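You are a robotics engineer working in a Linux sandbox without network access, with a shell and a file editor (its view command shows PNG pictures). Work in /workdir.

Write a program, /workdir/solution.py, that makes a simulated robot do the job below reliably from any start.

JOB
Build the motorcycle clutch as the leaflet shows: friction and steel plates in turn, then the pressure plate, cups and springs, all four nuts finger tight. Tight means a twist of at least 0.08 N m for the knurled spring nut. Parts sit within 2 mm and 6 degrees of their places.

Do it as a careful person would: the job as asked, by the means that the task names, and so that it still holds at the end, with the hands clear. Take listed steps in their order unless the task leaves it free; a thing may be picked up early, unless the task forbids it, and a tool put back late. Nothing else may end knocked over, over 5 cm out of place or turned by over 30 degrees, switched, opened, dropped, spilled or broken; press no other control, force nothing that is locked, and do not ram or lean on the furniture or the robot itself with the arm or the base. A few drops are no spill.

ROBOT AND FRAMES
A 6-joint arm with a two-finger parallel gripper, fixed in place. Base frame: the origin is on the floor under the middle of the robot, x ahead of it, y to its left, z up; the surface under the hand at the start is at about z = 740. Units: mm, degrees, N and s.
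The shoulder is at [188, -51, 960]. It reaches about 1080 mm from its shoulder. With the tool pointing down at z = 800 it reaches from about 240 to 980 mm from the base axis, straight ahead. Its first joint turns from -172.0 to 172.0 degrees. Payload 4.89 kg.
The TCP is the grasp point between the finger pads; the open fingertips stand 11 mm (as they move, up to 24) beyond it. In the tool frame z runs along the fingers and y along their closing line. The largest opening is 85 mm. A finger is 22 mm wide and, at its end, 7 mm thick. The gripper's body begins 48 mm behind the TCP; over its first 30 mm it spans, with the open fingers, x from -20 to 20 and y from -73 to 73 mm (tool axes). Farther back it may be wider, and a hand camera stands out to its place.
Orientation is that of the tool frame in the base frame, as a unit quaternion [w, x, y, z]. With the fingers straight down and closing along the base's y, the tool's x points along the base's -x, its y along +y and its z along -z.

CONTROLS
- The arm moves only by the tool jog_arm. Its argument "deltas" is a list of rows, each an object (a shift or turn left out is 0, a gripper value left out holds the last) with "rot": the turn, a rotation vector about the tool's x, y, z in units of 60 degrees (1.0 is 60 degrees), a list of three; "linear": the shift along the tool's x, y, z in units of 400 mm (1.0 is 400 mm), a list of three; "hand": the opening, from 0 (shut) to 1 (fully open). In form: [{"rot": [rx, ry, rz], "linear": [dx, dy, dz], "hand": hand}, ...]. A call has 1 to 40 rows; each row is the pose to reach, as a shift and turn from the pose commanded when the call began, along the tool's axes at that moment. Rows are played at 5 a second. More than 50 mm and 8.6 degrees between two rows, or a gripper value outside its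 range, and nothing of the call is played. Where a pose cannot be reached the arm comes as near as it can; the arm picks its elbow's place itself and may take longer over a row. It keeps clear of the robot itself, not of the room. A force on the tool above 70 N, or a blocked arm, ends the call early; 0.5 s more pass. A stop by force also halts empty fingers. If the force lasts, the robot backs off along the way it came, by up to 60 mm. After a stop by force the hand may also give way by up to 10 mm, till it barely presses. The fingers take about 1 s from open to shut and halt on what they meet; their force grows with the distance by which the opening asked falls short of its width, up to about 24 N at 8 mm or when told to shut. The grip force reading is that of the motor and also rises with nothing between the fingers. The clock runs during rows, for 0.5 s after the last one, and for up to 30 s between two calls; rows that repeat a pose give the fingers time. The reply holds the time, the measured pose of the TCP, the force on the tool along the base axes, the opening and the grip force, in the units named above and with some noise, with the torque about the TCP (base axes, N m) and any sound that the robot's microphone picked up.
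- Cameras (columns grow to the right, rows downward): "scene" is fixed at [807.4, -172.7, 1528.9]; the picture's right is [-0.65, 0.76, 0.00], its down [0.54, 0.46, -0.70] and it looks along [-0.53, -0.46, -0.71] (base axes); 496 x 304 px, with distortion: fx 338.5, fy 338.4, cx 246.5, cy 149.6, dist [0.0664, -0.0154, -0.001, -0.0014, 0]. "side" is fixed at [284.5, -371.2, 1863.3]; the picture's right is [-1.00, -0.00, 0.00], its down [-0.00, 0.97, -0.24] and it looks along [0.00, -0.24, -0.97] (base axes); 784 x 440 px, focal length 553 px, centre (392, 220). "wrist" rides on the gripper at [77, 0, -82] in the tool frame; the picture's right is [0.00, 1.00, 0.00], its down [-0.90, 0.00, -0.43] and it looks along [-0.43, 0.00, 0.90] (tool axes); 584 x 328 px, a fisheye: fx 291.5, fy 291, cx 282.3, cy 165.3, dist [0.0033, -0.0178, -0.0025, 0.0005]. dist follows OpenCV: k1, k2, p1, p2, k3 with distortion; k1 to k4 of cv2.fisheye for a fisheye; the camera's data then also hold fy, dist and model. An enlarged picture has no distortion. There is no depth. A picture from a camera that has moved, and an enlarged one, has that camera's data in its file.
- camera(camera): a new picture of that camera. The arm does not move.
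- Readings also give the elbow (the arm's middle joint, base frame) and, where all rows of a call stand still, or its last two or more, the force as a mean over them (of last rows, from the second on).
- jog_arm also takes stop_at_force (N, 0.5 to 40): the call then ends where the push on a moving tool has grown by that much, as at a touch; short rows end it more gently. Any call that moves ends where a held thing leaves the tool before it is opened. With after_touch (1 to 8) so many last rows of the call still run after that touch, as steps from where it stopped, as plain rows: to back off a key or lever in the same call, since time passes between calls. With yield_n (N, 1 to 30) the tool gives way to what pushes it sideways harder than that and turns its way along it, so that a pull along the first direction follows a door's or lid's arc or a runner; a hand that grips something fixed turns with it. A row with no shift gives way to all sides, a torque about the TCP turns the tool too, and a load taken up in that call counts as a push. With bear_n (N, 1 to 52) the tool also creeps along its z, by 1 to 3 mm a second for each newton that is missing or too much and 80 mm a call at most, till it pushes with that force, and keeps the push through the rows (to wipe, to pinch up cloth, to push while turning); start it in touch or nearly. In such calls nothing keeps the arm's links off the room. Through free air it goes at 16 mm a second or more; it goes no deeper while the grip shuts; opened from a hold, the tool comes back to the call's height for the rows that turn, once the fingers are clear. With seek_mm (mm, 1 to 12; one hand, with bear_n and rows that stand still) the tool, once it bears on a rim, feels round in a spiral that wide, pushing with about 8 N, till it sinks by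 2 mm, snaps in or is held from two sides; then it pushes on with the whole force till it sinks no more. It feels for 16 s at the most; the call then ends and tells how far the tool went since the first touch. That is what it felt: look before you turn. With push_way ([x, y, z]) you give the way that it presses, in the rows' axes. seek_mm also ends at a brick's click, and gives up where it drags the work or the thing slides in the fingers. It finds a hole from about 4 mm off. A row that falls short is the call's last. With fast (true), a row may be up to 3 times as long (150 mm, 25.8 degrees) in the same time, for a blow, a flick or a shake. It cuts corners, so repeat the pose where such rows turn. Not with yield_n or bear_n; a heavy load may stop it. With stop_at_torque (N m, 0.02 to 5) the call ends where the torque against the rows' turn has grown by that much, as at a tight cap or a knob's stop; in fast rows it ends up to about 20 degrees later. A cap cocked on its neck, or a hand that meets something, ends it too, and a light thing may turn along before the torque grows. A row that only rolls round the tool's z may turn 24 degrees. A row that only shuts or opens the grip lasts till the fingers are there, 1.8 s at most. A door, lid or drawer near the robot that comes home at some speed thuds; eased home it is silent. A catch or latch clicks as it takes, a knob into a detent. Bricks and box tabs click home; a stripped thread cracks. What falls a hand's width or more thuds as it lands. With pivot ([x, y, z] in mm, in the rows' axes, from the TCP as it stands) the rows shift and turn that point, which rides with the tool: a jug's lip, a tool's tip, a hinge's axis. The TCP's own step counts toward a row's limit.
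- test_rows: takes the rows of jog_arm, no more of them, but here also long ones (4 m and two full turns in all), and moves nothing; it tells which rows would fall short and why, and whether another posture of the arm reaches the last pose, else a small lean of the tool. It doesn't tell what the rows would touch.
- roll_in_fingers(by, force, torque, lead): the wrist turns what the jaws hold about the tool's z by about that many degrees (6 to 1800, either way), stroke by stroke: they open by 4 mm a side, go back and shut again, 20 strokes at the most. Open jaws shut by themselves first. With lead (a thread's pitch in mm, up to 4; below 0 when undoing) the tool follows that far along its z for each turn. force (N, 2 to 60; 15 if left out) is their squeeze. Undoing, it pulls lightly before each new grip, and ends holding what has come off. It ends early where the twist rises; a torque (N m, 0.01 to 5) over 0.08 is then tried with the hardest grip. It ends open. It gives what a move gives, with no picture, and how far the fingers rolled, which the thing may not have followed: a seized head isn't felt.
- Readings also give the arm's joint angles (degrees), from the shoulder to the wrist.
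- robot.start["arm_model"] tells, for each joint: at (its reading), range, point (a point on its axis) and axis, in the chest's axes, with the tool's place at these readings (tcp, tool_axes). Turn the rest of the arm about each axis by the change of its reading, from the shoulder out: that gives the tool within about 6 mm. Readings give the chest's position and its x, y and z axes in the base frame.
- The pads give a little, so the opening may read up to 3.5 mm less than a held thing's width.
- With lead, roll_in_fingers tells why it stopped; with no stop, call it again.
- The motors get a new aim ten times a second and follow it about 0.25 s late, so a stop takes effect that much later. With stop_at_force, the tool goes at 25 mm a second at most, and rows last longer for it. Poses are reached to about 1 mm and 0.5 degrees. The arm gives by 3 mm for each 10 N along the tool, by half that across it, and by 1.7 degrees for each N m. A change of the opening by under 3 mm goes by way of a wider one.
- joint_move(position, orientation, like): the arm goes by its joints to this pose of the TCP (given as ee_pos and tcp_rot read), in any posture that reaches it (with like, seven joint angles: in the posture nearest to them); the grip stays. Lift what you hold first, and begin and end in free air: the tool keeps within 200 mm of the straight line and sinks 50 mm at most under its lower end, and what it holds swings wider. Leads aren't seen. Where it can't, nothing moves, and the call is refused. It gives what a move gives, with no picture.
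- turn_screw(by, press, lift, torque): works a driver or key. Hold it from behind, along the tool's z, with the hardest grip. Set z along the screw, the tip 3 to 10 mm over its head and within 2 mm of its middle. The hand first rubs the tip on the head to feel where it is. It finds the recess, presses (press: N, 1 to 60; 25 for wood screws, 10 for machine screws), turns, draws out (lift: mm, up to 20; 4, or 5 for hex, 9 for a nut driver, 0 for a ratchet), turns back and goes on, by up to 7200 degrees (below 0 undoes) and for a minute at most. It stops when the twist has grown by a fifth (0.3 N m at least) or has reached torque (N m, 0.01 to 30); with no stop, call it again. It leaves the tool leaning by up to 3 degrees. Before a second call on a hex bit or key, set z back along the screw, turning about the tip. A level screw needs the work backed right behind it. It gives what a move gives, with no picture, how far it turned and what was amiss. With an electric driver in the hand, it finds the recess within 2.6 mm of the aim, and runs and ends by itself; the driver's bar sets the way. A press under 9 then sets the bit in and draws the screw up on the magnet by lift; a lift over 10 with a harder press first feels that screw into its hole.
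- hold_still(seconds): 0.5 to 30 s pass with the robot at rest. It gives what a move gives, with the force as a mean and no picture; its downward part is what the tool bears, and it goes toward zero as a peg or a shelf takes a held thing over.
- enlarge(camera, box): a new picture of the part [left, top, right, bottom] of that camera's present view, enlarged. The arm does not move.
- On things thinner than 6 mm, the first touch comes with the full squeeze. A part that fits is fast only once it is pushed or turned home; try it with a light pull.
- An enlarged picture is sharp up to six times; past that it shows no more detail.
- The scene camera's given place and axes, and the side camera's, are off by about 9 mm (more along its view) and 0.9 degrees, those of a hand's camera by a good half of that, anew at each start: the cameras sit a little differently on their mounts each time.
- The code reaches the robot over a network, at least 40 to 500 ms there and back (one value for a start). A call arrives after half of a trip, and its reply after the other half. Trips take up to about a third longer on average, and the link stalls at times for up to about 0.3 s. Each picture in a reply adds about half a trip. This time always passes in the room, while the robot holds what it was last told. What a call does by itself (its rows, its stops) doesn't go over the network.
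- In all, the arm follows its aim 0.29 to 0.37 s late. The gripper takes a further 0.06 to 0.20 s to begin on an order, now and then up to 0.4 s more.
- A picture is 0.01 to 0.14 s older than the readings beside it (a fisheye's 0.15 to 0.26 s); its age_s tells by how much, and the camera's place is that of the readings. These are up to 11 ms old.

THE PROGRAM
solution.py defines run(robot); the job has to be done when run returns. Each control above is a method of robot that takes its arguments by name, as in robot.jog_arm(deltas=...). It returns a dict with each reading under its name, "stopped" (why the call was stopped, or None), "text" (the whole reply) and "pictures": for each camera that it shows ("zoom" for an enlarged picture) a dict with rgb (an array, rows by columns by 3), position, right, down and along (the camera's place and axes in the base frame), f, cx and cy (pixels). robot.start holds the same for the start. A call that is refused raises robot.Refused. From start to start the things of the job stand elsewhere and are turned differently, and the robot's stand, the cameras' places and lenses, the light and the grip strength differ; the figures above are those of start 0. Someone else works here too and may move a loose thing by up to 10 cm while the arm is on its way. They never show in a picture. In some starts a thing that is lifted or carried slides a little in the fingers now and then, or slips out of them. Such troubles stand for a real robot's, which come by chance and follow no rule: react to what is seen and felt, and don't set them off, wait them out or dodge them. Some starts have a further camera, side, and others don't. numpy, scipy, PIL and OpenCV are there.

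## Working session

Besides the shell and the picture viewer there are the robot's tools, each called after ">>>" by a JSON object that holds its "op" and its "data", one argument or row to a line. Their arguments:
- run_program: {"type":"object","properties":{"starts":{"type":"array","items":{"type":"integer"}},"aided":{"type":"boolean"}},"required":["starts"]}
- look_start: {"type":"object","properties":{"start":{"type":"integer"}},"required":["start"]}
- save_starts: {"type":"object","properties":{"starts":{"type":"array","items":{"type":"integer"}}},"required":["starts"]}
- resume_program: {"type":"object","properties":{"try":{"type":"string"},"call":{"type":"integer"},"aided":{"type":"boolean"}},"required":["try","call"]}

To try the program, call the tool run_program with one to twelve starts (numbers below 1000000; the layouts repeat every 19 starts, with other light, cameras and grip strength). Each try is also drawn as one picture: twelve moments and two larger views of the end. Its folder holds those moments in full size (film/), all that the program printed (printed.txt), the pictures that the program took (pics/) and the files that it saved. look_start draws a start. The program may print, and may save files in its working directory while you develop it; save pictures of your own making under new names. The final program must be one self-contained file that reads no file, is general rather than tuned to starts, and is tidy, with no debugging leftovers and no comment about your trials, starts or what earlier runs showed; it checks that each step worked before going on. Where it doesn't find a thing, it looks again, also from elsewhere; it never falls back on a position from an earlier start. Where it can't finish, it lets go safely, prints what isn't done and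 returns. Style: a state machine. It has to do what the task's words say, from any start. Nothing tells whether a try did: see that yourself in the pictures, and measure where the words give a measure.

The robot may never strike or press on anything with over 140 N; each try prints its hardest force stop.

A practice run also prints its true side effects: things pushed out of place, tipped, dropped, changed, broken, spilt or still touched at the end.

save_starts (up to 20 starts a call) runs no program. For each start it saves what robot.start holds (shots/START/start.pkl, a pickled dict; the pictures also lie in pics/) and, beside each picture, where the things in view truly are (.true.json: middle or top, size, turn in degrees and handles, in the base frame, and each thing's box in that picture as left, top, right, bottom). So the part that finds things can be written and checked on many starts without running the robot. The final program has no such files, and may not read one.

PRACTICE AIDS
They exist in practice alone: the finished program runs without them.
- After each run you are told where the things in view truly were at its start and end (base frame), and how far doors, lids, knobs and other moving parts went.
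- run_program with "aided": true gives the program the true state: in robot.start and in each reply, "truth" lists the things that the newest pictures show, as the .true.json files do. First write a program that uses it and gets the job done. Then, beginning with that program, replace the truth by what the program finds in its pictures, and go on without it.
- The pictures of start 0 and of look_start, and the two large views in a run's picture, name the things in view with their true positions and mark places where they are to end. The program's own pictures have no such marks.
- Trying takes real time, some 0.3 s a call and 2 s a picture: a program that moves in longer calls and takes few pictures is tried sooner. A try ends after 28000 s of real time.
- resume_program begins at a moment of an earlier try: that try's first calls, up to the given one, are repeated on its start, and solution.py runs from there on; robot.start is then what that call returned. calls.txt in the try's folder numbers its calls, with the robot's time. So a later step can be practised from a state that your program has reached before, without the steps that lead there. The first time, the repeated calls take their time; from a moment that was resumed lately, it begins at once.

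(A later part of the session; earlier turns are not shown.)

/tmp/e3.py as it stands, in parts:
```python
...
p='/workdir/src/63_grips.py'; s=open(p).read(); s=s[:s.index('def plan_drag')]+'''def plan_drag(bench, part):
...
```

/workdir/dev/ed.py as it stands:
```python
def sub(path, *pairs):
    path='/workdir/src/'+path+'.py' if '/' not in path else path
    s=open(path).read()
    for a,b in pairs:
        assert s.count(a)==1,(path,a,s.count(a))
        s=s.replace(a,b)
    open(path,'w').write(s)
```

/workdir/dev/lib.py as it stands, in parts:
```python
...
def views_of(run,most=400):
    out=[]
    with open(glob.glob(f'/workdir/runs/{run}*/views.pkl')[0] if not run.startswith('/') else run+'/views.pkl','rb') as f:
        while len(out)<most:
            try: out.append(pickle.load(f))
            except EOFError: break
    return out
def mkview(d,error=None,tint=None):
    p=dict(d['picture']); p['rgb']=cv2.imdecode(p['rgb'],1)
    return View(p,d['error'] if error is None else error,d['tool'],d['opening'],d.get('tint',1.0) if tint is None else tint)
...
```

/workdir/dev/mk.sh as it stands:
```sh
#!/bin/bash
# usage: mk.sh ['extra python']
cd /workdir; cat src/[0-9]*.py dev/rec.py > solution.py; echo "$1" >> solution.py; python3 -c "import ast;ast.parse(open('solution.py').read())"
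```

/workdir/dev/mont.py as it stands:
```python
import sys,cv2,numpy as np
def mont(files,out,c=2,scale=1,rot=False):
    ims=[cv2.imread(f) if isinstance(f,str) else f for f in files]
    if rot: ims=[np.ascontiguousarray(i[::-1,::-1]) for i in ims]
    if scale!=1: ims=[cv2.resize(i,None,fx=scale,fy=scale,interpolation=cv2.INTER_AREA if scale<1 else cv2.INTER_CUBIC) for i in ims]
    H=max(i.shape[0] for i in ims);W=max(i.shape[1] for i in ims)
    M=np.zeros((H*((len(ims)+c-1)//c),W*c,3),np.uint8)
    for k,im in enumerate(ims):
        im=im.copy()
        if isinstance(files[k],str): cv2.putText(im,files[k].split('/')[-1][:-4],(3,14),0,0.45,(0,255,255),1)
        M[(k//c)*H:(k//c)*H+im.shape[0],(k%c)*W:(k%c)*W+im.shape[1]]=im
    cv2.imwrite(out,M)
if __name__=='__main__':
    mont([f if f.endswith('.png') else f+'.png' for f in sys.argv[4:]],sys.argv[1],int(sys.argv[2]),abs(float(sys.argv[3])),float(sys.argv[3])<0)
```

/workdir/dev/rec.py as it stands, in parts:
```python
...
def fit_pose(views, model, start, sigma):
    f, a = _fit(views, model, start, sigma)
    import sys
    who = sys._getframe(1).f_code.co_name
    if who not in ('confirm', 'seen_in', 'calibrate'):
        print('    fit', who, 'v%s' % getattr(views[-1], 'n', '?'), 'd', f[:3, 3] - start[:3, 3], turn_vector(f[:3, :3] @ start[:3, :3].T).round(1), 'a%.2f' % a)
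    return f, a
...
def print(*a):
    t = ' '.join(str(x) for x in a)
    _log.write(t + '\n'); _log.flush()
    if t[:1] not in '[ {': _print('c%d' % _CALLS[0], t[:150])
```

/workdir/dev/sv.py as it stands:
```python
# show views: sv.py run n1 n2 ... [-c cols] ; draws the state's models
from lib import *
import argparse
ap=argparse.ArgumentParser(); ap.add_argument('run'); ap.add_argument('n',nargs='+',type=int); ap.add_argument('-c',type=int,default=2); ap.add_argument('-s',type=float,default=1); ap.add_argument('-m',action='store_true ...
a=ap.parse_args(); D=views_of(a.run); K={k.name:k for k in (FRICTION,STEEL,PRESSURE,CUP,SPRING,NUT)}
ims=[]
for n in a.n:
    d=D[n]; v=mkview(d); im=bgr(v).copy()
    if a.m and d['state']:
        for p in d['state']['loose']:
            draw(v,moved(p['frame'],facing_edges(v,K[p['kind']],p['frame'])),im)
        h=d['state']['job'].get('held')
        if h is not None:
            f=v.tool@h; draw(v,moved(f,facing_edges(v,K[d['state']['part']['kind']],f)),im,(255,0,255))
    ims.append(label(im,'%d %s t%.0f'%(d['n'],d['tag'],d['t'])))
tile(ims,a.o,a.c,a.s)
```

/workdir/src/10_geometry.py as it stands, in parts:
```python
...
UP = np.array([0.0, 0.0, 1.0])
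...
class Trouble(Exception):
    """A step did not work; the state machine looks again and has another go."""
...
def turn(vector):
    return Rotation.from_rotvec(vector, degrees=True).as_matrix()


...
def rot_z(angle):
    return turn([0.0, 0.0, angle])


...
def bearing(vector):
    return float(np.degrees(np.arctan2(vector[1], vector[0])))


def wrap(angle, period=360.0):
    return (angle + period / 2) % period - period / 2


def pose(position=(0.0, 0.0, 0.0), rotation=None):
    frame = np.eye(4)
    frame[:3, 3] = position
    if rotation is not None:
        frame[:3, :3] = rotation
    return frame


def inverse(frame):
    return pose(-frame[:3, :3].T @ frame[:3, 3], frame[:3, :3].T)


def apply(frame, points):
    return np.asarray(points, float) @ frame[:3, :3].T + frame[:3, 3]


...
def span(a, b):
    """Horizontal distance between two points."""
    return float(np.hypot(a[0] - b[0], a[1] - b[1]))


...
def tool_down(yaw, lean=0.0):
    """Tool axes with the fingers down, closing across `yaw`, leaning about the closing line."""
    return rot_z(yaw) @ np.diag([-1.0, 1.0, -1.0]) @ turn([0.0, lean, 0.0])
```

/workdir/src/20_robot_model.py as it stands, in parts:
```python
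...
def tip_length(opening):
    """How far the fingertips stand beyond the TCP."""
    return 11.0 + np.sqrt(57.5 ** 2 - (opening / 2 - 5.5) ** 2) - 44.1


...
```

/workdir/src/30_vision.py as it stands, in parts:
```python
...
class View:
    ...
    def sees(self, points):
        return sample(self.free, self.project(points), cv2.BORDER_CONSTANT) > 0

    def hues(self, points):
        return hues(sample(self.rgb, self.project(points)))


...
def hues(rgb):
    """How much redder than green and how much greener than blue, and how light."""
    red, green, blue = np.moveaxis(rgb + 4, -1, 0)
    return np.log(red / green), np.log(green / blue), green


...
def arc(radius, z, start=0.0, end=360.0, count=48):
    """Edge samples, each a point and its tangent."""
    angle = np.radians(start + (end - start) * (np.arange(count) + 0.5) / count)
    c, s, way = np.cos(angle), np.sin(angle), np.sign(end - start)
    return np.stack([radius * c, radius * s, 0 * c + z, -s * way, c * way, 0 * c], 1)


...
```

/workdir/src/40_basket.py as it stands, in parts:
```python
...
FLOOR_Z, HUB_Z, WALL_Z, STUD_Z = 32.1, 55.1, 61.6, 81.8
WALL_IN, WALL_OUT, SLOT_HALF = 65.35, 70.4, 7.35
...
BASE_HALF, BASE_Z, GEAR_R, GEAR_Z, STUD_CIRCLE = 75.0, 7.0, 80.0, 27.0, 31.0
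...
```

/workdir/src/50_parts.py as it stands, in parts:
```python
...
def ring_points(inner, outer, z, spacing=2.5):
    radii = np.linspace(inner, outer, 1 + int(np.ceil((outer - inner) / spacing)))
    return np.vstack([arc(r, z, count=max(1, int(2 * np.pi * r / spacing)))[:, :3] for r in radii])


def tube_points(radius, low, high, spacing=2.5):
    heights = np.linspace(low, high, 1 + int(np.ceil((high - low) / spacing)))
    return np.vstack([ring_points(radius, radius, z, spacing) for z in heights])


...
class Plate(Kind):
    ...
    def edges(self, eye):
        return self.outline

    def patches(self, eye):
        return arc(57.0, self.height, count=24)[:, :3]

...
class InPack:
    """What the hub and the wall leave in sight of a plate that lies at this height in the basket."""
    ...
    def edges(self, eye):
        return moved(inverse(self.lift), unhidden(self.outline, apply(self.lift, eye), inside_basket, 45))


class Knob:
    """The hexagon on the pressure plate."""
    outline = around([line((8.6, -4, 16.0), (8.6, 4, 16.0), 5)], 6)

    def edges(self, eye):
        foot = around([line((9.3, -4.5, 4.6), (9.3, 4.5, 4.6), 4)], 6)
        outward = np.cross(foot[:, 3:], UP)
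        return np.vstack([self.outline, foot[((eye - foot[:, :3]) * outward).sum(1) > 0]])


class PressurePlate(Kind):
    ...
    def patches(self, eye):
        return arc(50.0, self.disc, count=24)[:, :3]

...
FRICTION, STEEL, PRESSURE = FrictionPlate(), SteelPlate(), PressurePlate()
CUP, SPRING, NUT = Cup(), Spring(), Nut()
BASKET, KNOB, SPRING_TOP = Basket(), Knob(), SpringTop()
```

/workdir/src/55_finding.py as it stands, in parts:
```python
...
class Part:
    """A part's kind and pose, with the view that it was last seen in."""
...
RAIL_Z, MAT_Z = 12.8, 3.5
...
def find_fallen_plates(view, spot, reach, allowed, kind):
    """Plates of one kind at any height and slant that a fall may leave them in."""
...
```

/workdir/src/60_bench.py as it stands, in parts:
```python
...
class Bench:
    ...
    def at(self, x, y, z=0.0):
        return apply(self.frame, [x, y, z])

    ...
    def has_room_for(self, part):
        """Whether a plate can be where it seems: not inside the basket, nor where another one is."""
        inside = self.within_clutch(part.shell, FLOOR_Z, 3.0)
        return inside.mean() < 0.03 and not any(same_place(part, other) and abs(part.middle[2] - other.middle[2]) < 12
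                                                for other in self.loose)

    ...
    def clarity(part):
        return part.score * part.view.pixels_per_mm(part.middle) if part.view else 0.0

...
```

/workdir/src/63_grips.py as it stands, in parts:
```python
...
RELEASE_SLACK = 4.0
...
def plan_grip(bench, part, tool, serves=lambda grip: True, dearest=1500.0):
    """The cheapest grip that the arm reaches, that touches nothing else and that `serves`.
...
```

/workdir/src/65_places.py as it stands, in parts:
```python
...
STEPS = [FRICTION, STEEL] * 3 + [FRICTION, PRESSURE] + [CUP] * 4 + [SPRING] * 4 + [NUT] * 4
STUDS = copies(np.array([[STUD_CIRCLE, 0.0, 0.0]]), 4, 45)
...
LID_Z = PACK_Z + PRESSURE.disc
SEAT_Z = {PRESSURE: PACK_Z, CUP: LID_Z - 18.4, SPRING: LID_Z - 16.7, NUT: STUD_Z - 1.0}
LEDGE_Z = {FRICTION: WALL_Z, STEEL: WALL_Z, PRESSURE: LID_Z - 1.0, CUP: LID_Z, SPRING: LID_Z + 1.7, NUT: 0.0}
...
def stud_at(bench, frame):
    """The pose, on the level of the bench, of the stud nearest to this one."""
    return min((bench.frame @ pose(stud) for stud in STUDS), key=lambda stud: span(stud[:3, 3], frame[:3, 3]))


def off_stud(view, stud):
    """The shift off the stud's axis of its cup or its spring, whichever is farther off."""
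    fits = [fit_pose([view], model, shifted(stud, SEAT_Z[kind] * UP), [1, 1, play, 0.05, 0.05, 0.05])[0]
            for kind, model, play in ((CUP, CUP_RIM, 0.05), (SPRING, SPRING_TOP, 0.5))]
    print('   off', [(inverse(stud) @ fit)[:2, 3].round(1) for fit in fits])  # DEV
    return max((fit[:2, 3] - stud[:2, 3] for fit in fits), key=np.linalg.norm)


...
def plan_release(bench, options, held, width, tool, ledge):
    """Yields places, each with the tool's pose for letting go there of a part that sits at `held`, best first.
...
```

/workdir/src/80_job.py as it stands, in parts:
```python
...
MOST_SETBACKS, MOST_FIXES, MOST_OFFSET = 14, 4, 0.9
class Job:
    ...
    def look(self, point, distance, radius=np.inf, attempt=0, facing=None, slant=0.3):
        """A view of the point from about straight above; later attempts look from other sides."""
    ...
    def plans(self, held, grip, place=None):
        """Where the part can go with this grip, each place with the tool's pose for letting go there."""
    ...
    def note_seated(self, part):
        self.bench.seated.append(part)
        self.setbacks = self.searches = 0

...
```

View /workdir/v/a.png

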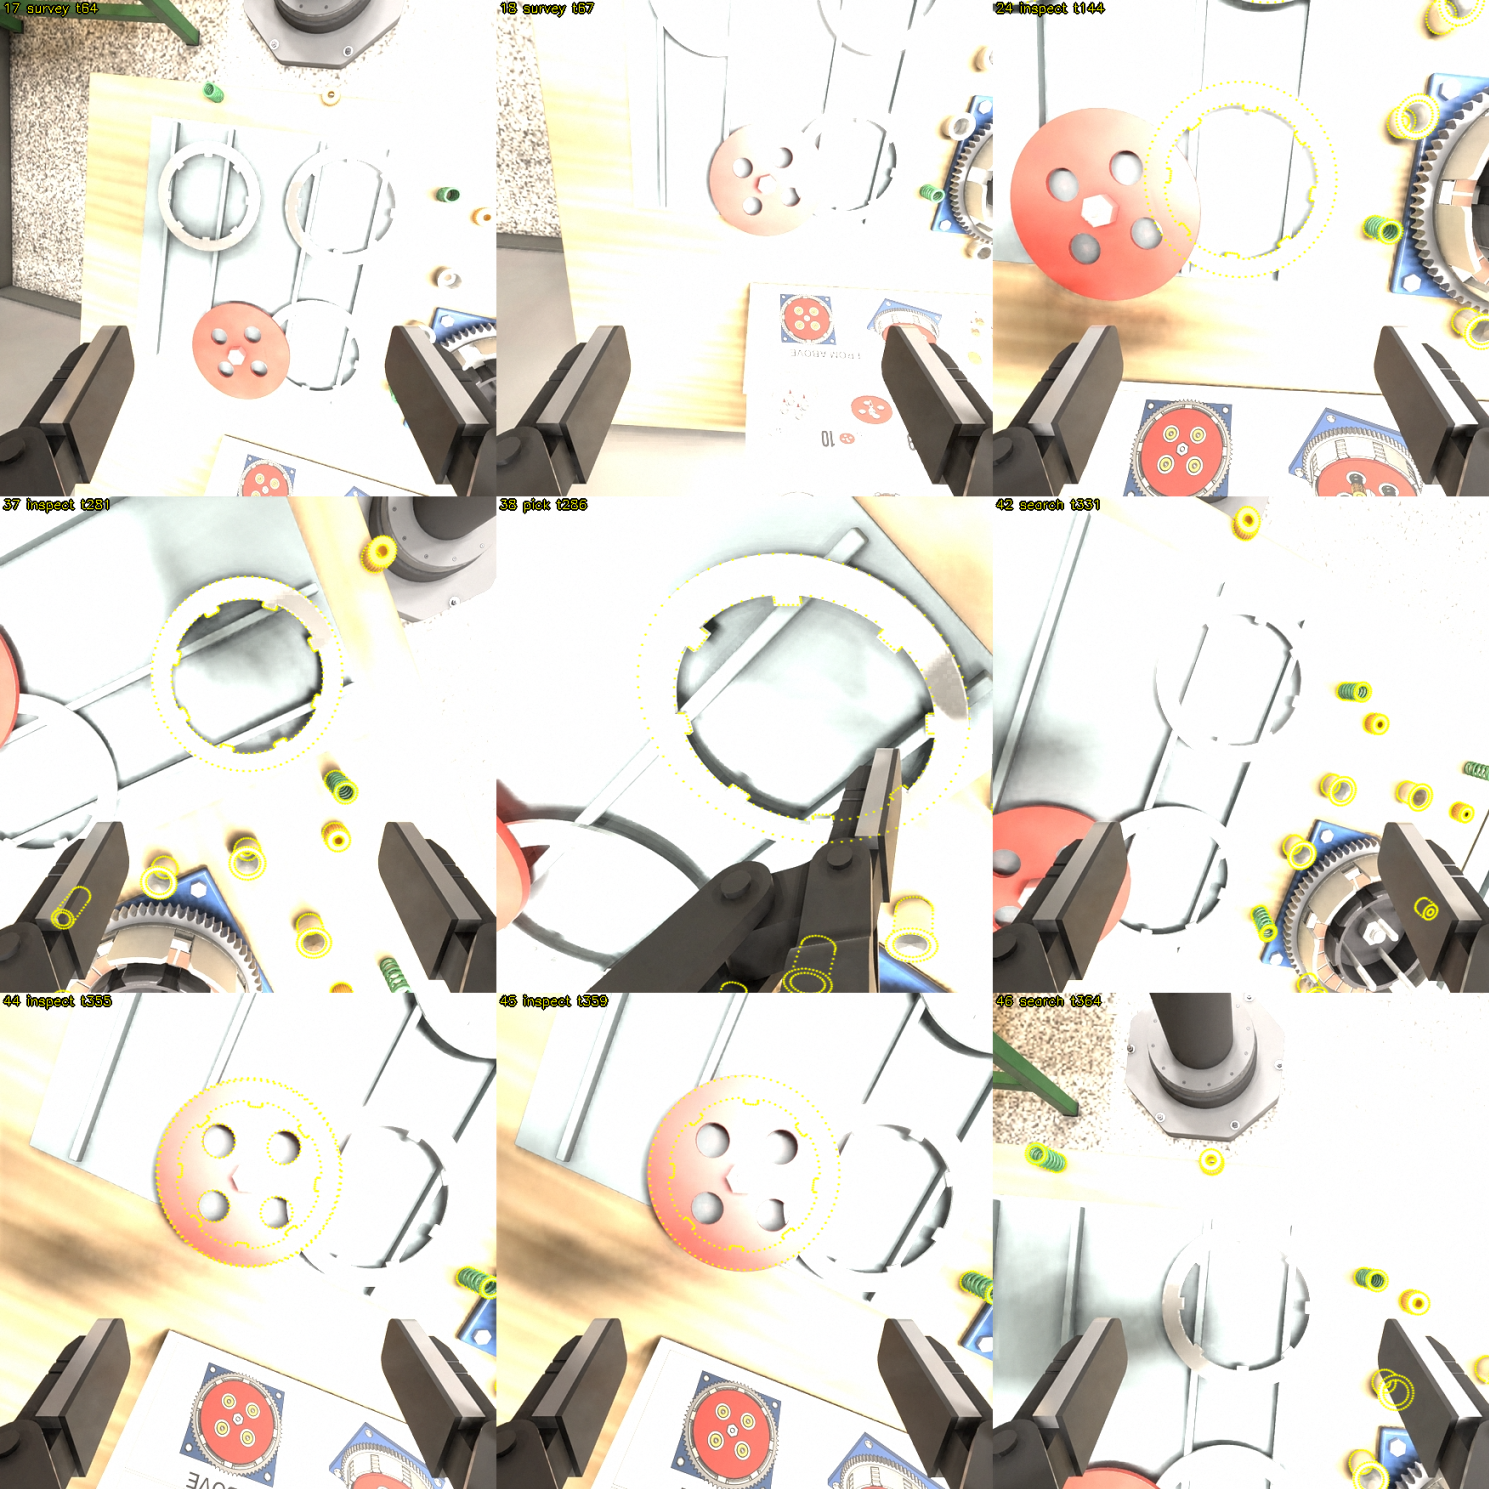

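```bash
cd /workdir/dev; cat > t55.py <<'E'
from lib import *
D=views_of('038_start64',60)
f=next(p for p in D[44]['state']['loose'] if p['kind']=='pressure plate')['frame']
for n in (17,18,24,43,44,45):
    v=mkview(D[n]); pts=apply(f,PRESSURE.patches(None)); r,y,l=v.hues(pts[v.sees(pts)])
    g,a=fit_pose([v],PRESSURE,f,[2.5,2.5,6,4,4,1.5])
    print(n,a,np.percentile(r,[10,50,90]),np.percentile(y,[10,50,90]),np.percentile(l,[10,50,90]),np.percentile(y/np.maximum(r,.01),[10,50,90]))
E
python3 t55.py
```

```text
17 0.9375 [0.2  0.25 0.35] [0.14 0.15 0.16] [182.01 201.57 211.2 ] [0.43 0.6  0.74]
18 0.6875 [-0.    0.01  0.15] [-0.    0.08  0.11] [221.37 255.02 258.55] [-0.05  0.66  2.97]
24 0.9166666666666666 [-0.    0.32  0.72] [0.06 0.14 0.17] [125.52 187.61 258.29] [0.23 0.41 4.08]
43 0.8722222222222222 [0.47 0.66 0.85] [0.15 0.16 0.18] [ 95.63 133.46 160.44] [0.19 0.24 0.33]
44 0.6458333333333334 [-0.    0.    0.35] [-0.    0.05  0.11] [181.71 257.77 258.72] [-0.06  0.28  1.37]
45 0.71875 [-0.    0.06  0.45] [-0.    0.07  0.11] [164.24 242.09 258.72] [-0.1   0.26  0.9 ]
```

```bash
cd /workdir/dev; cat > e8.py <<'E'
from ed import sub
sub('30_vision',
("""def soft(value""","""def burnt_out(redness, light):
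    \"\"\"Where the picture's red is at its limit, so that a thing is redder than it shows.\"\"\"
    return light * np.exp(redness) > 254


def soft(value"""))
sub('50_parts',
("""        \"\"\"Brown; in glare, where the picture's red is at its limit, that shows as yellow.\"\"\"
        redness = np.where(light * np.exp(redness) > 254, np.maximum(redness, yellowness), redness)
""","""        redness = np.where(burnt_out(redness, light), np.maximum(redness, yellowness), redness)
"""),
("""        return (redness > 0.25) & (yellowness < 0.3 * redness)
""","""        pink = burnt_out(redness, light) & (redness > 0.08) & (yellowness < 0.19)
        return (redness > 0.25) & (yellowness < 0.3 * redness) | pink
"""))
sub('80_job',
("""2.0 + extra + rough, 2.0):
""","""2.0 + extra + rough, 2.0):
            if isinstance(kind, Plate):
                bench.note_touch(arm.tool, grip.opening)
"""),
("view = self.look(part.middle, 230, attempt=part.failures)","view = self.look(part.middle, 230, attempt=part.failures + self.setbacks // 2)"))
sub('60_bench',
("""    def is_fallen(self, part):
""","""    def note_touch(self, tool, opening):
        \"\"\"Where the fingertips were held up at the height of a rail, there is one.\"\"\"
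        tips = apply(tool, [(x, side * (opening / 2 + 4), tip_length(opening)) for x in (-8, 0, 8) for side in (-1, 1)])
        self.rails = np.vstack([self.rails, tips[abs(tips[:, 2] - self.z - RAIL_Z) < 2]])

    def is_fallen(self, part):
"""))
E
python3 e8.py; ./mk.sh "_CAP=1100"
```

```text
(no output)
```

>>> {"op": "run_program", "data": {
  "starts": [64]
}}

```text
start 64: the program ran to its end; ended at 1175 s after 483 calls; force stops 0; side effects: none; picture: runs/039_start64/film.png
truly, at the start (base frame, mm): friction plate middle [793.0, -22.0, 755.0], turned -135.0 degrees; steel clutch plate middle [525.0, -291.0, 754.0], turned -132.0 degrees; friction plate middle [914.0, -142.0, 755.0], turned -139.0 degrees; steel clutch plate middle [645.0, -411.0, 754.0], turned -137.0 degrees; friction plate middle [907.0, 119.0, 755.0], turned -132.0 degrees; steel clutch plate middle [426.0, -410.0, 754.0], turned -129.0 degrees; friction plate middle [1034.0, -22.0, 755.0], turned -138.0 degrees; pressure plate middle [600.0, -491.0, 766.0], turned -26.0 degrees; spring cup middle [832.0, -345.0, 750.0], turned 27.0 degrees; clutch spring middle [728.0, -358.0, 755.0], turned -34.0 degrees; spring cup middle [691.0, -176.0, 750.0], turned -63.0 degrees; clutch spring middle [571.0, -205.0, 755.0], turned -115.0 degrees; spring cup middle [646.0, -247.0, 750.0], turned -171.0 degrees; clutch spring middle [341.0, -335.0, 755.0], turned 174.0 degrees; spring cup middle [683.0, -302.0, 750.0], turned 133.0 degrees; clutch spring middle [703.0, -101.0, 755.0], turned -24.0 degrees
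truly, at the end (base frame, mm): friction plate middle [775.0, -272.0, 780.0], turned -135.0 degrees; steel clutch plate middle [775.0, -272.0, 784.0], turned -134.0 degrees; friction plate middle [774.0, -271.0, 774.0], turned -135.0 degrees; steel clutch plate middle [775.0, -272.0, 790.0], turned -135.0 degrees; friction plate middle [774.0, -272.0, 793.0], turned -135.0 degrees; steel clutch plate middle [775.0, -272.0, 777.0], turned -45.0 degrees; friction plate middle [774.0, -272.0, 787.0], turned -135.0 degrees; pressure plate middle [914.0, -142.0, 764.0], turned 41.0 degrees; spring cup middle [832.0, -345.0, 750.0], turned 27.0 degrees; clutch spring middle [728.0, -358.0, 755.0], turned -34.0 degrees; spring cup middle [691.0, -176.0, 750.0], turned -63.0 degrees; clutch spring middle [571.0, -205.0, 755.0], turned -115.0 degrees; spring cup middle [646.0, -247.0, 750.0], turned -171.0 degrees; clutch spring middle [341.0, -335.0, 755.0], turned 174.0 degrees; spring cup middle [683.0, -302.0, 750.0], turned 133.0 degrees; clutch spring middle [703.0, -101.0, 755.0], turned -24.0 degrees
c86 pick: the steel plate is not where it was
c118 pick: the fingers met something on the way to the steel plate
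c176 pick: the steel plate is not where it was
c189 pick: the fingers met something on the way to the steel plate
c202 pick: the fingers met something on the way to the steel plate
c263 pick: the fingers met something on the way to the friction plate
c299 pick: the steel plate is not where it was
c304 pick: the steel plate is not where it was
c338 pick: the fingers hold 13.7 mm, not a friction plate
c349 pick: the fingers hold 14.1 mm, not a friction plate
c358 pick: the fingers hold 14.1 mm, not a friction plate
c369 pick: the fingers hold 14.0 mm, not a friction plate
c481 a pressure plate is nowhere to be found
c483 not done: pressure plate, cup, cup, cup, cup, spring, spring, spring, spring, nut, nut, nut, nut
c483 END t1174 seated 7 cpu 413 wall 945
```

```bash
cd /workdir/dev; grep -v "release\|^{" ../runs/039_start64/log.txt | cut -c1-200 | tail -95 | head -40; python3 - <<'E'
from lib import *
D=views_of('039_start64')
print([(d['n'],d['tag']) for d in D[-45:-30]])
E
```

```text
    fit pick v91 d [0.09 0.23 0.67] [-0.   0.3 -0.1] a0.84
[c379 t717] carry 
[c382 t724] insert 
    fit see_held v92 d [-0.13  0.49 -0.18] [-0.3 -0.   0.2] a0.76
    fit see_held v92 d [-0.16  0.55 -0.08] [-0.4 -0.   0.2] a0.77
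    fit see_held v92 d [-0.17  0.58 -0.05] [-0.4 -0.   0.2] a0.76
    fit see_held v93 d [-0.03  0.09 -0.12] [-0.  -0.1  0. ] a0.79
    fit see_held v93 d [ 0.01  0.09 -0.17] [-0.  -0.1  0. ] a0.80
    fit see_held v93 d [-0.03  0.1  -0.13] [-0.  -0.1  0. ] a0.78
[c400 t750] check 
   sits friction plate (0.1 0.2 0.1 y0.5 t0.2) a0.82 c1.00
[c403 t754] inspect #7 pressure plate (190.7 -6.6 12.6 y-4.0 t0.5)
[c405 t756] search 
   fallen []
[c407 t760] search 
   fallen []
[c409 t769] search 
   fallen []
[c411 t779] search 
   fallen []
[c413 t791] search 
   sits pressure plate (0.1 0.1 0.1 y-1.9 t1.1) a0.51 c0.00
   fallen []
[c415 t800] search 
   fallen []
[c417 t812] search 
   fallen []
[c419 t822] search 
   fallen []
[c421 t835] search 
   fallen []
[c423 t846] search 
   fallen []
[c425 t856] search 
   fallen []
[c427 t868] search 
   fallen []
[c429 t878] search 
   fallen []
[c431 t888] search 
[(90, 'inspect'), (91, 'pick'), (92, 'insert'), (93, 'insert'), (94, 'check'), (95, 'inspect'), (96, 'search'), (97, 'search'), (98, 'search'), (99, 'search'), (100, 'search'), (101, 'search'), (102, 'search'), (103, 'search'), (104, 'search')]
```

```bash
cd /workdir/dev; python3 sv.py 039_start64 95 96 97 98 99 100 -c 3 -s 0.7
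```

```text
(no output)
```

View /workdir/v/a.png

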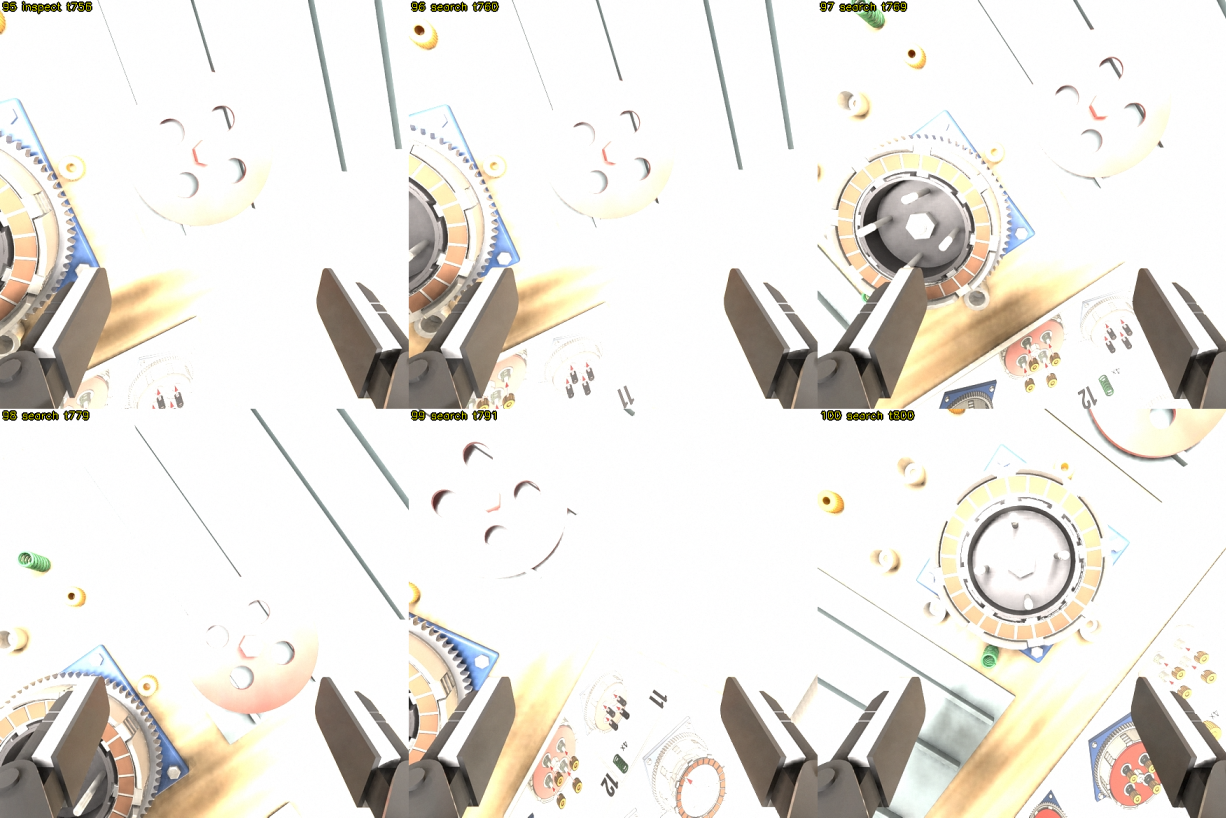

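```bash
cd /workdir; cat src/[0-9]*.py | grep -v "# DEV$" > /tmp/f.py; awk 'length>120 {print FILENAME": "FNR": "$0}' src/*.py | grep -v "# DEV$"; python3 -m pyflakes /tmp/f.py 2>&1 | head; python3 - <<'E'
import ast,re
s=open('/tmp/f.py').read(); t=ast.parse(s)
names=set()
for n in ast.walk(t):
    if isinstance(n,(ast.FunctionDef,ast.ClassDef)): names.add(n.name)
    if isinstance(n,ast.Name) and isinstance(n.ctx,ast.Store): names.add(n.id)
    if isinstance(n,ast.Attribute) and isinstance(n.ctx,ast.Store): names.add(n.attr)
print([n for n in names if len(re.findall(r'\b'+n+r'\b',s))<2])
E
```

```text
src/50_parts.py: 141:         self.hulls = [np.vstack([arc(radius, z, count=20)[:, :3] for z in (low, high)]) for radius, low, high in self.bulk]
src/60_bench.py: 104:         bodies += [(tube_points(GEAR_R + 2, 13, GEAR_Z + 1, 15), metal), (tube_points(WALL_OUT + 2, 25, WALL_Z + 1, 15), metal)]
src/60_bench.py: 107:             bodies += [(points + stud, metal) for stud in STUDS for points in (ring_points(12, 12, LID_Z, 4), tube_points(3.6, LID_Z, STUD_Z, 4))]
src/60_bench.py: 125:                 if self.clarity(again) > 0.7 * self.clarity(part) or again.kind is not part.kind and again.score > part.score:
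src/62_fallen.py: 118:         steps = np.hstack([steps[:, :3] + np.cross(np.radians(steps[:, 3:]), frame[:3, :3] @ foot[:3, 3]), steps[:, 3:]])
src/63_grips.py: 70:         square, low = not lean and not aside and (upright or not small), not small and sink < 3 and sink < kind.height / 2
src/80_job.py: 12: SEARCH_SPOTS = ((0, 0), (0, 120), (0, -115), (110, 0), (-110, 0), (0, 250), (200, 260), (-200, 260), (200, -120), (-200, -120),
src/80_job.py: 123:         found = [part for part in find_fallen_plates(view, spot, reach, bench.off_seat, kind) if bench.has_room_for(part)]
src/80_job.py: 151:             rotations = [tool_down(bearing(middle) - 15 + yaw * a, lean * b) @ turn([roll * b, 0, 0]) for a, b in scales]
src/80_job.py: 279:         self.grip = plan_grip(self.bench, part, self.arm.aim, lambda grip: next(self.plans(inverse(grip.tool), grip), None))
src/80_job.py: 382:             self.arm.settle(above, tolerance, least, self.held[:3, 3], 0.3 if isinstance(self.part.kind, Plate) else 0.55)
src/80_job.py: 451:         model = InPack(kind, seat[2, 3] - self.bench.z) if isinstance(kind, Plate) else SPRING_TOP if kind is SPRING else kind
src/80_job.py: 467:             if frame is not None and kind is PRESSURE and span(frame[:3, 3], bench.at(0, 0)) > 0.8 and self.setbacks < 3:
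src/80_job.py: 504:         options = [(abs(wrap(yaw, 180)), pose(stud[:3, 3] + SEAT_Z[SPRING] * UP, rot_z(bearing(self.offset) + 90 + yaw)))
src/80_job.py: 507:         plan = next(plan_release(self.bench, options, held, SPRING.width, arm.aim, self.bench.z + LEDGE_Z[SPRING]), None)
python3.13: No module named pyflakes
['in_view']
```

```bash
cd /workdir/dev; cat > e9.py <<'E'
from ed import sub
sub('30_vision',("self.view, self.edges, self.in_view = view, edges[seen], seen.mean()","self.view, self.edges = view, edges[seen]"))
sub('50_parts',("""        self.hulls = [np.vstack([arc(radius, z, count=20)[:, :3] for z in (low, high)]) for radius, low, high in self.bulk]
""","""        self.hulls = [np.vstack([arc(radius, z, count=20)[:, :3] for z in ends]) for radius, *ends in self.bulk]
"""))
sub('60_bench',
("""        bodies += [(tube_points(GEAR_R + 2, 13, GEAR_Z + 1, 15), metal), (tube_points(WALL_OUT + 2, 25, WALL_Z + 1, 15), metal)]
""","""        bodies += [(tube_points(GEAR_R + 2, 13, GEAR_Z + 1, 15), metal),
                   (tube_points(WALL_OUT + 2, 25, WALL_Z + 1, 15), metal)]
"""),
("""            bodies += [(points + stud, metal) for stud in STUDS for points in (ring_points(12, 12, LID_Z, 4), tube_points(3.6, LID_Z, STUD_Z, 4))]
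""","""            bodies += [(points + stud, metal) for stud in STUDS
                       for points in (ring_points(12, 12, LID_Z, 4), tube_points(3.6, LID_Z, STUD_Z, 4))]
"""),
("""                if self.clarity(again) > 0.7 * self.clarity(part) or again.kind is not part.kind and again.score > part.score:
""","""                if (self.clarity(again) > 0.7 * self.clarity(part)
                        or again.kind is not part.kind and again.score > part.score):
"""))
sub('62_fallen',
("""        steps = np.hstack([steps[:, :3] + np.cross(np.radians(steps[:, 3:]), frame[:3, :3] @ foot[:3, 3]), steps[:, 3:]])
""","""        swing = np.cross(np.radians(steps[:, 3:]), frame[:3, :3] @ foot[:3, 3])
        steps = np.hstack([steps[:, :3] + swing, steps[:, 3:]])
"""))
sub('63_grips',
("""        square, low = not lean and not aside and (upright or not small), not small and sink < 3 and sink < kind.height / 2
""","""        square = not lean and not aside and (upright or not small)
        low = not small and sink < min(3, kind.height / 2)
"""))
sub('80_job',
("""SEARCH_SPOTS = ((0, 0), (0, 120), (0, -115), (110, 0), (-110, 0), (0, 250), (200, 260), (-200, 260), (200, -120), (-200, -120),
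                (400, 260), (-400, 260), (420, -110), (-420, -110), (200, 80), (-200, 80), (420, 80), (-420, 80))
""","""SEARCH_SPOTS = ((0, 0), (0, 120), (0, -115), (110, 0), (-110, 0), (0, 250), (200, 260), (-200, 260), (200, -120),
                (-200, -120), (400, 260), (-400, 260), (420, -110), (-420, -110), (200, 80), (-200, 80), (420, 80),
                (-420, 80))
"""),
("MOST_SETBACKS, MOST_FIXES, MOST_OFFSET = 14, 4, 0.9","MOST_SETBACKS, MOST_FIXES, MOST_SECONDS, MOST_OFFSET = 14, 4, 10000, 0.9"),
("""        found = [part for part in find_fallen_plates(view, spot, reach, bench.off_seat, kind) if bench.has_room_for(part)]
""","""        found = list(filter(bench.has_room_for, find_fallen_plates(view, spot, reach, bench.off_seat, kind)))
"""),
("""            rotations = [tool_down(bearing(middle) - 15 + yaw * a, lean * b) @ turn([roll * b, 0, 0]) for a, b in scales]
""","""            rotations = [tool_down(bearing(middle) - 15 + yaw * a, lean * b) @ turn([roll * b, 0, 0])
                         for a, b in scales]
"""),
("""        if len(bench.seated) == len(STEPS) or self.setbacks > MOST_SETBACKS:
""","""        if len(bench.seated) == len(STEPS) or self.setbacks > MOST_SETBACKS or self.arm.reply['time_s'] > MOST_SECONDS:
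"""),
("""        self.grip = plan_grip(self.bench, part, self.arm.aim, lambda grip: next(self.plans(inverse(grip.tool), grip), None))
""","""        self.grip = plan_grip(self.bench, part, self.arm.aim,
                              lambda grip: next(self.plans(inverse(grip.tool), grip), None))
"""),
("""        \"\"\"Brings the part over its place, and sees that it has not slid in the fingers meanwhile.\"\"\"
""","""        \"\"\"Brings the part over its place, and sees that it has not slid in the fingers meanwhile.\"\"\"
        degrees = 0.3 if isinstance(self.part.kind, Plate) else 0.55
"""),
("self.held[:3, 3], 0.3 if isinstance(self.part.kind, Plate) else 0.55)","self.held[:3, 3], degrees)"),
("""        model = InPack(kind, seat[2, 3] - self.bench.z) if isinstance(kind, Plate) else SPRING_TOP if kind is SPRING else kind
""","""        model = SPRING_TOP if kind is SPRING else kind
        if isinstance(kind, Plate):
            model = InPack(kind, seat[2, 3] - self.bench.z)
"""),
("""            if frame is not None and kind is PRESSURE and span(frame[:3, 3], bench.at(0, 0)) > 0.8 and self.setbacks < 3:
                part.frame, part.view = frame, view
                bench.loose.append(part)
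                raise Trouble(f'the {kind.name} is off its middle')
            if frame is not None and kind is SPRING and not self.fixes:
                self.offset = off_stud(view, stud_at(bench, frame))
                if np.linalg.norm(self.offset) > MOST_OFFSET:
                    return self.centre
            if frame is not None and kind is SPRING: print('   offset', off_stud(view, stud_at(bench, frame)))  # DEV
            if frame is not None and (kind is not NUT or self.tight):
                self.note_seated(Part(kind, frame))
                return self.choose
""","""            if frame is None or kind is NUT and not self.tight:
                continue
            if kind is PRESSURE and span(frame[:3, 3], bench.at(0, 0)) > 0.8 and self.setbacks < 3:
                part.frame, part.view = frame, view
                bench.loose.append(part)
                raise Trouble(f'the {kind.name} is off its middle')
            if kind is SPRING and not self.fixes:
                self.offset = off_stud(view, stud_at(bench, frame))
                if np.linalg.norm(self.offset) > MOST_OFFSET:
                    return self.centre
            if kind is SPRING and self.fixes: off_stud(view, stud_at(bench, frame))  # DEV
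            self.note_seated(Part(kind, frame))
            return self.choose
"""),
("""        arm, stud, opening = self.arm, stud_at(self.bench, self.place), SPRING.width + 2 * RELEASE_SLACK
        self.fixes += 1
        options = [(abs(wrap(yaw, 180)), pose(stud[:3, 3] + SEAT_Z[SPRING] * UP, rot_z(bearing(self.offset) + 90 + yaw)))
                   for yaw in range(0, 360, 10)]
""","""        arm, bench, opening = self.arm, self.bench, SPRING.width + 2 * RELEASE_SLACK
        self.fixes += 1
        seat, across = apply(stud_at(bench, self.place), SEAT_Z[SPRING] * UP), bearing(self.offset) + 90
        options = [(abs(wrap(yaw, 180)), pose(seat, rot_z(across + yaw))) for yaw in range(0, 360, 10)]
"""),
("plan = next(plan_release(self.bench, options, held, SPRING.width, arm.aim, self.bench.z + LEDGE_Z[SPRING]), None)",
 "plan = next(plan_release(bench, options, held, SPRING.width, arm.aim, bench.z + LEDGE_Z[SPRING]), None)"),
)
E
python3 e9.py; awk 'length>120 {print FILENAME": "FNR": "$0}' ../src/*.py | grep -v "# DEV$"; ./mk.sh ""
```

```text
(no output)
```

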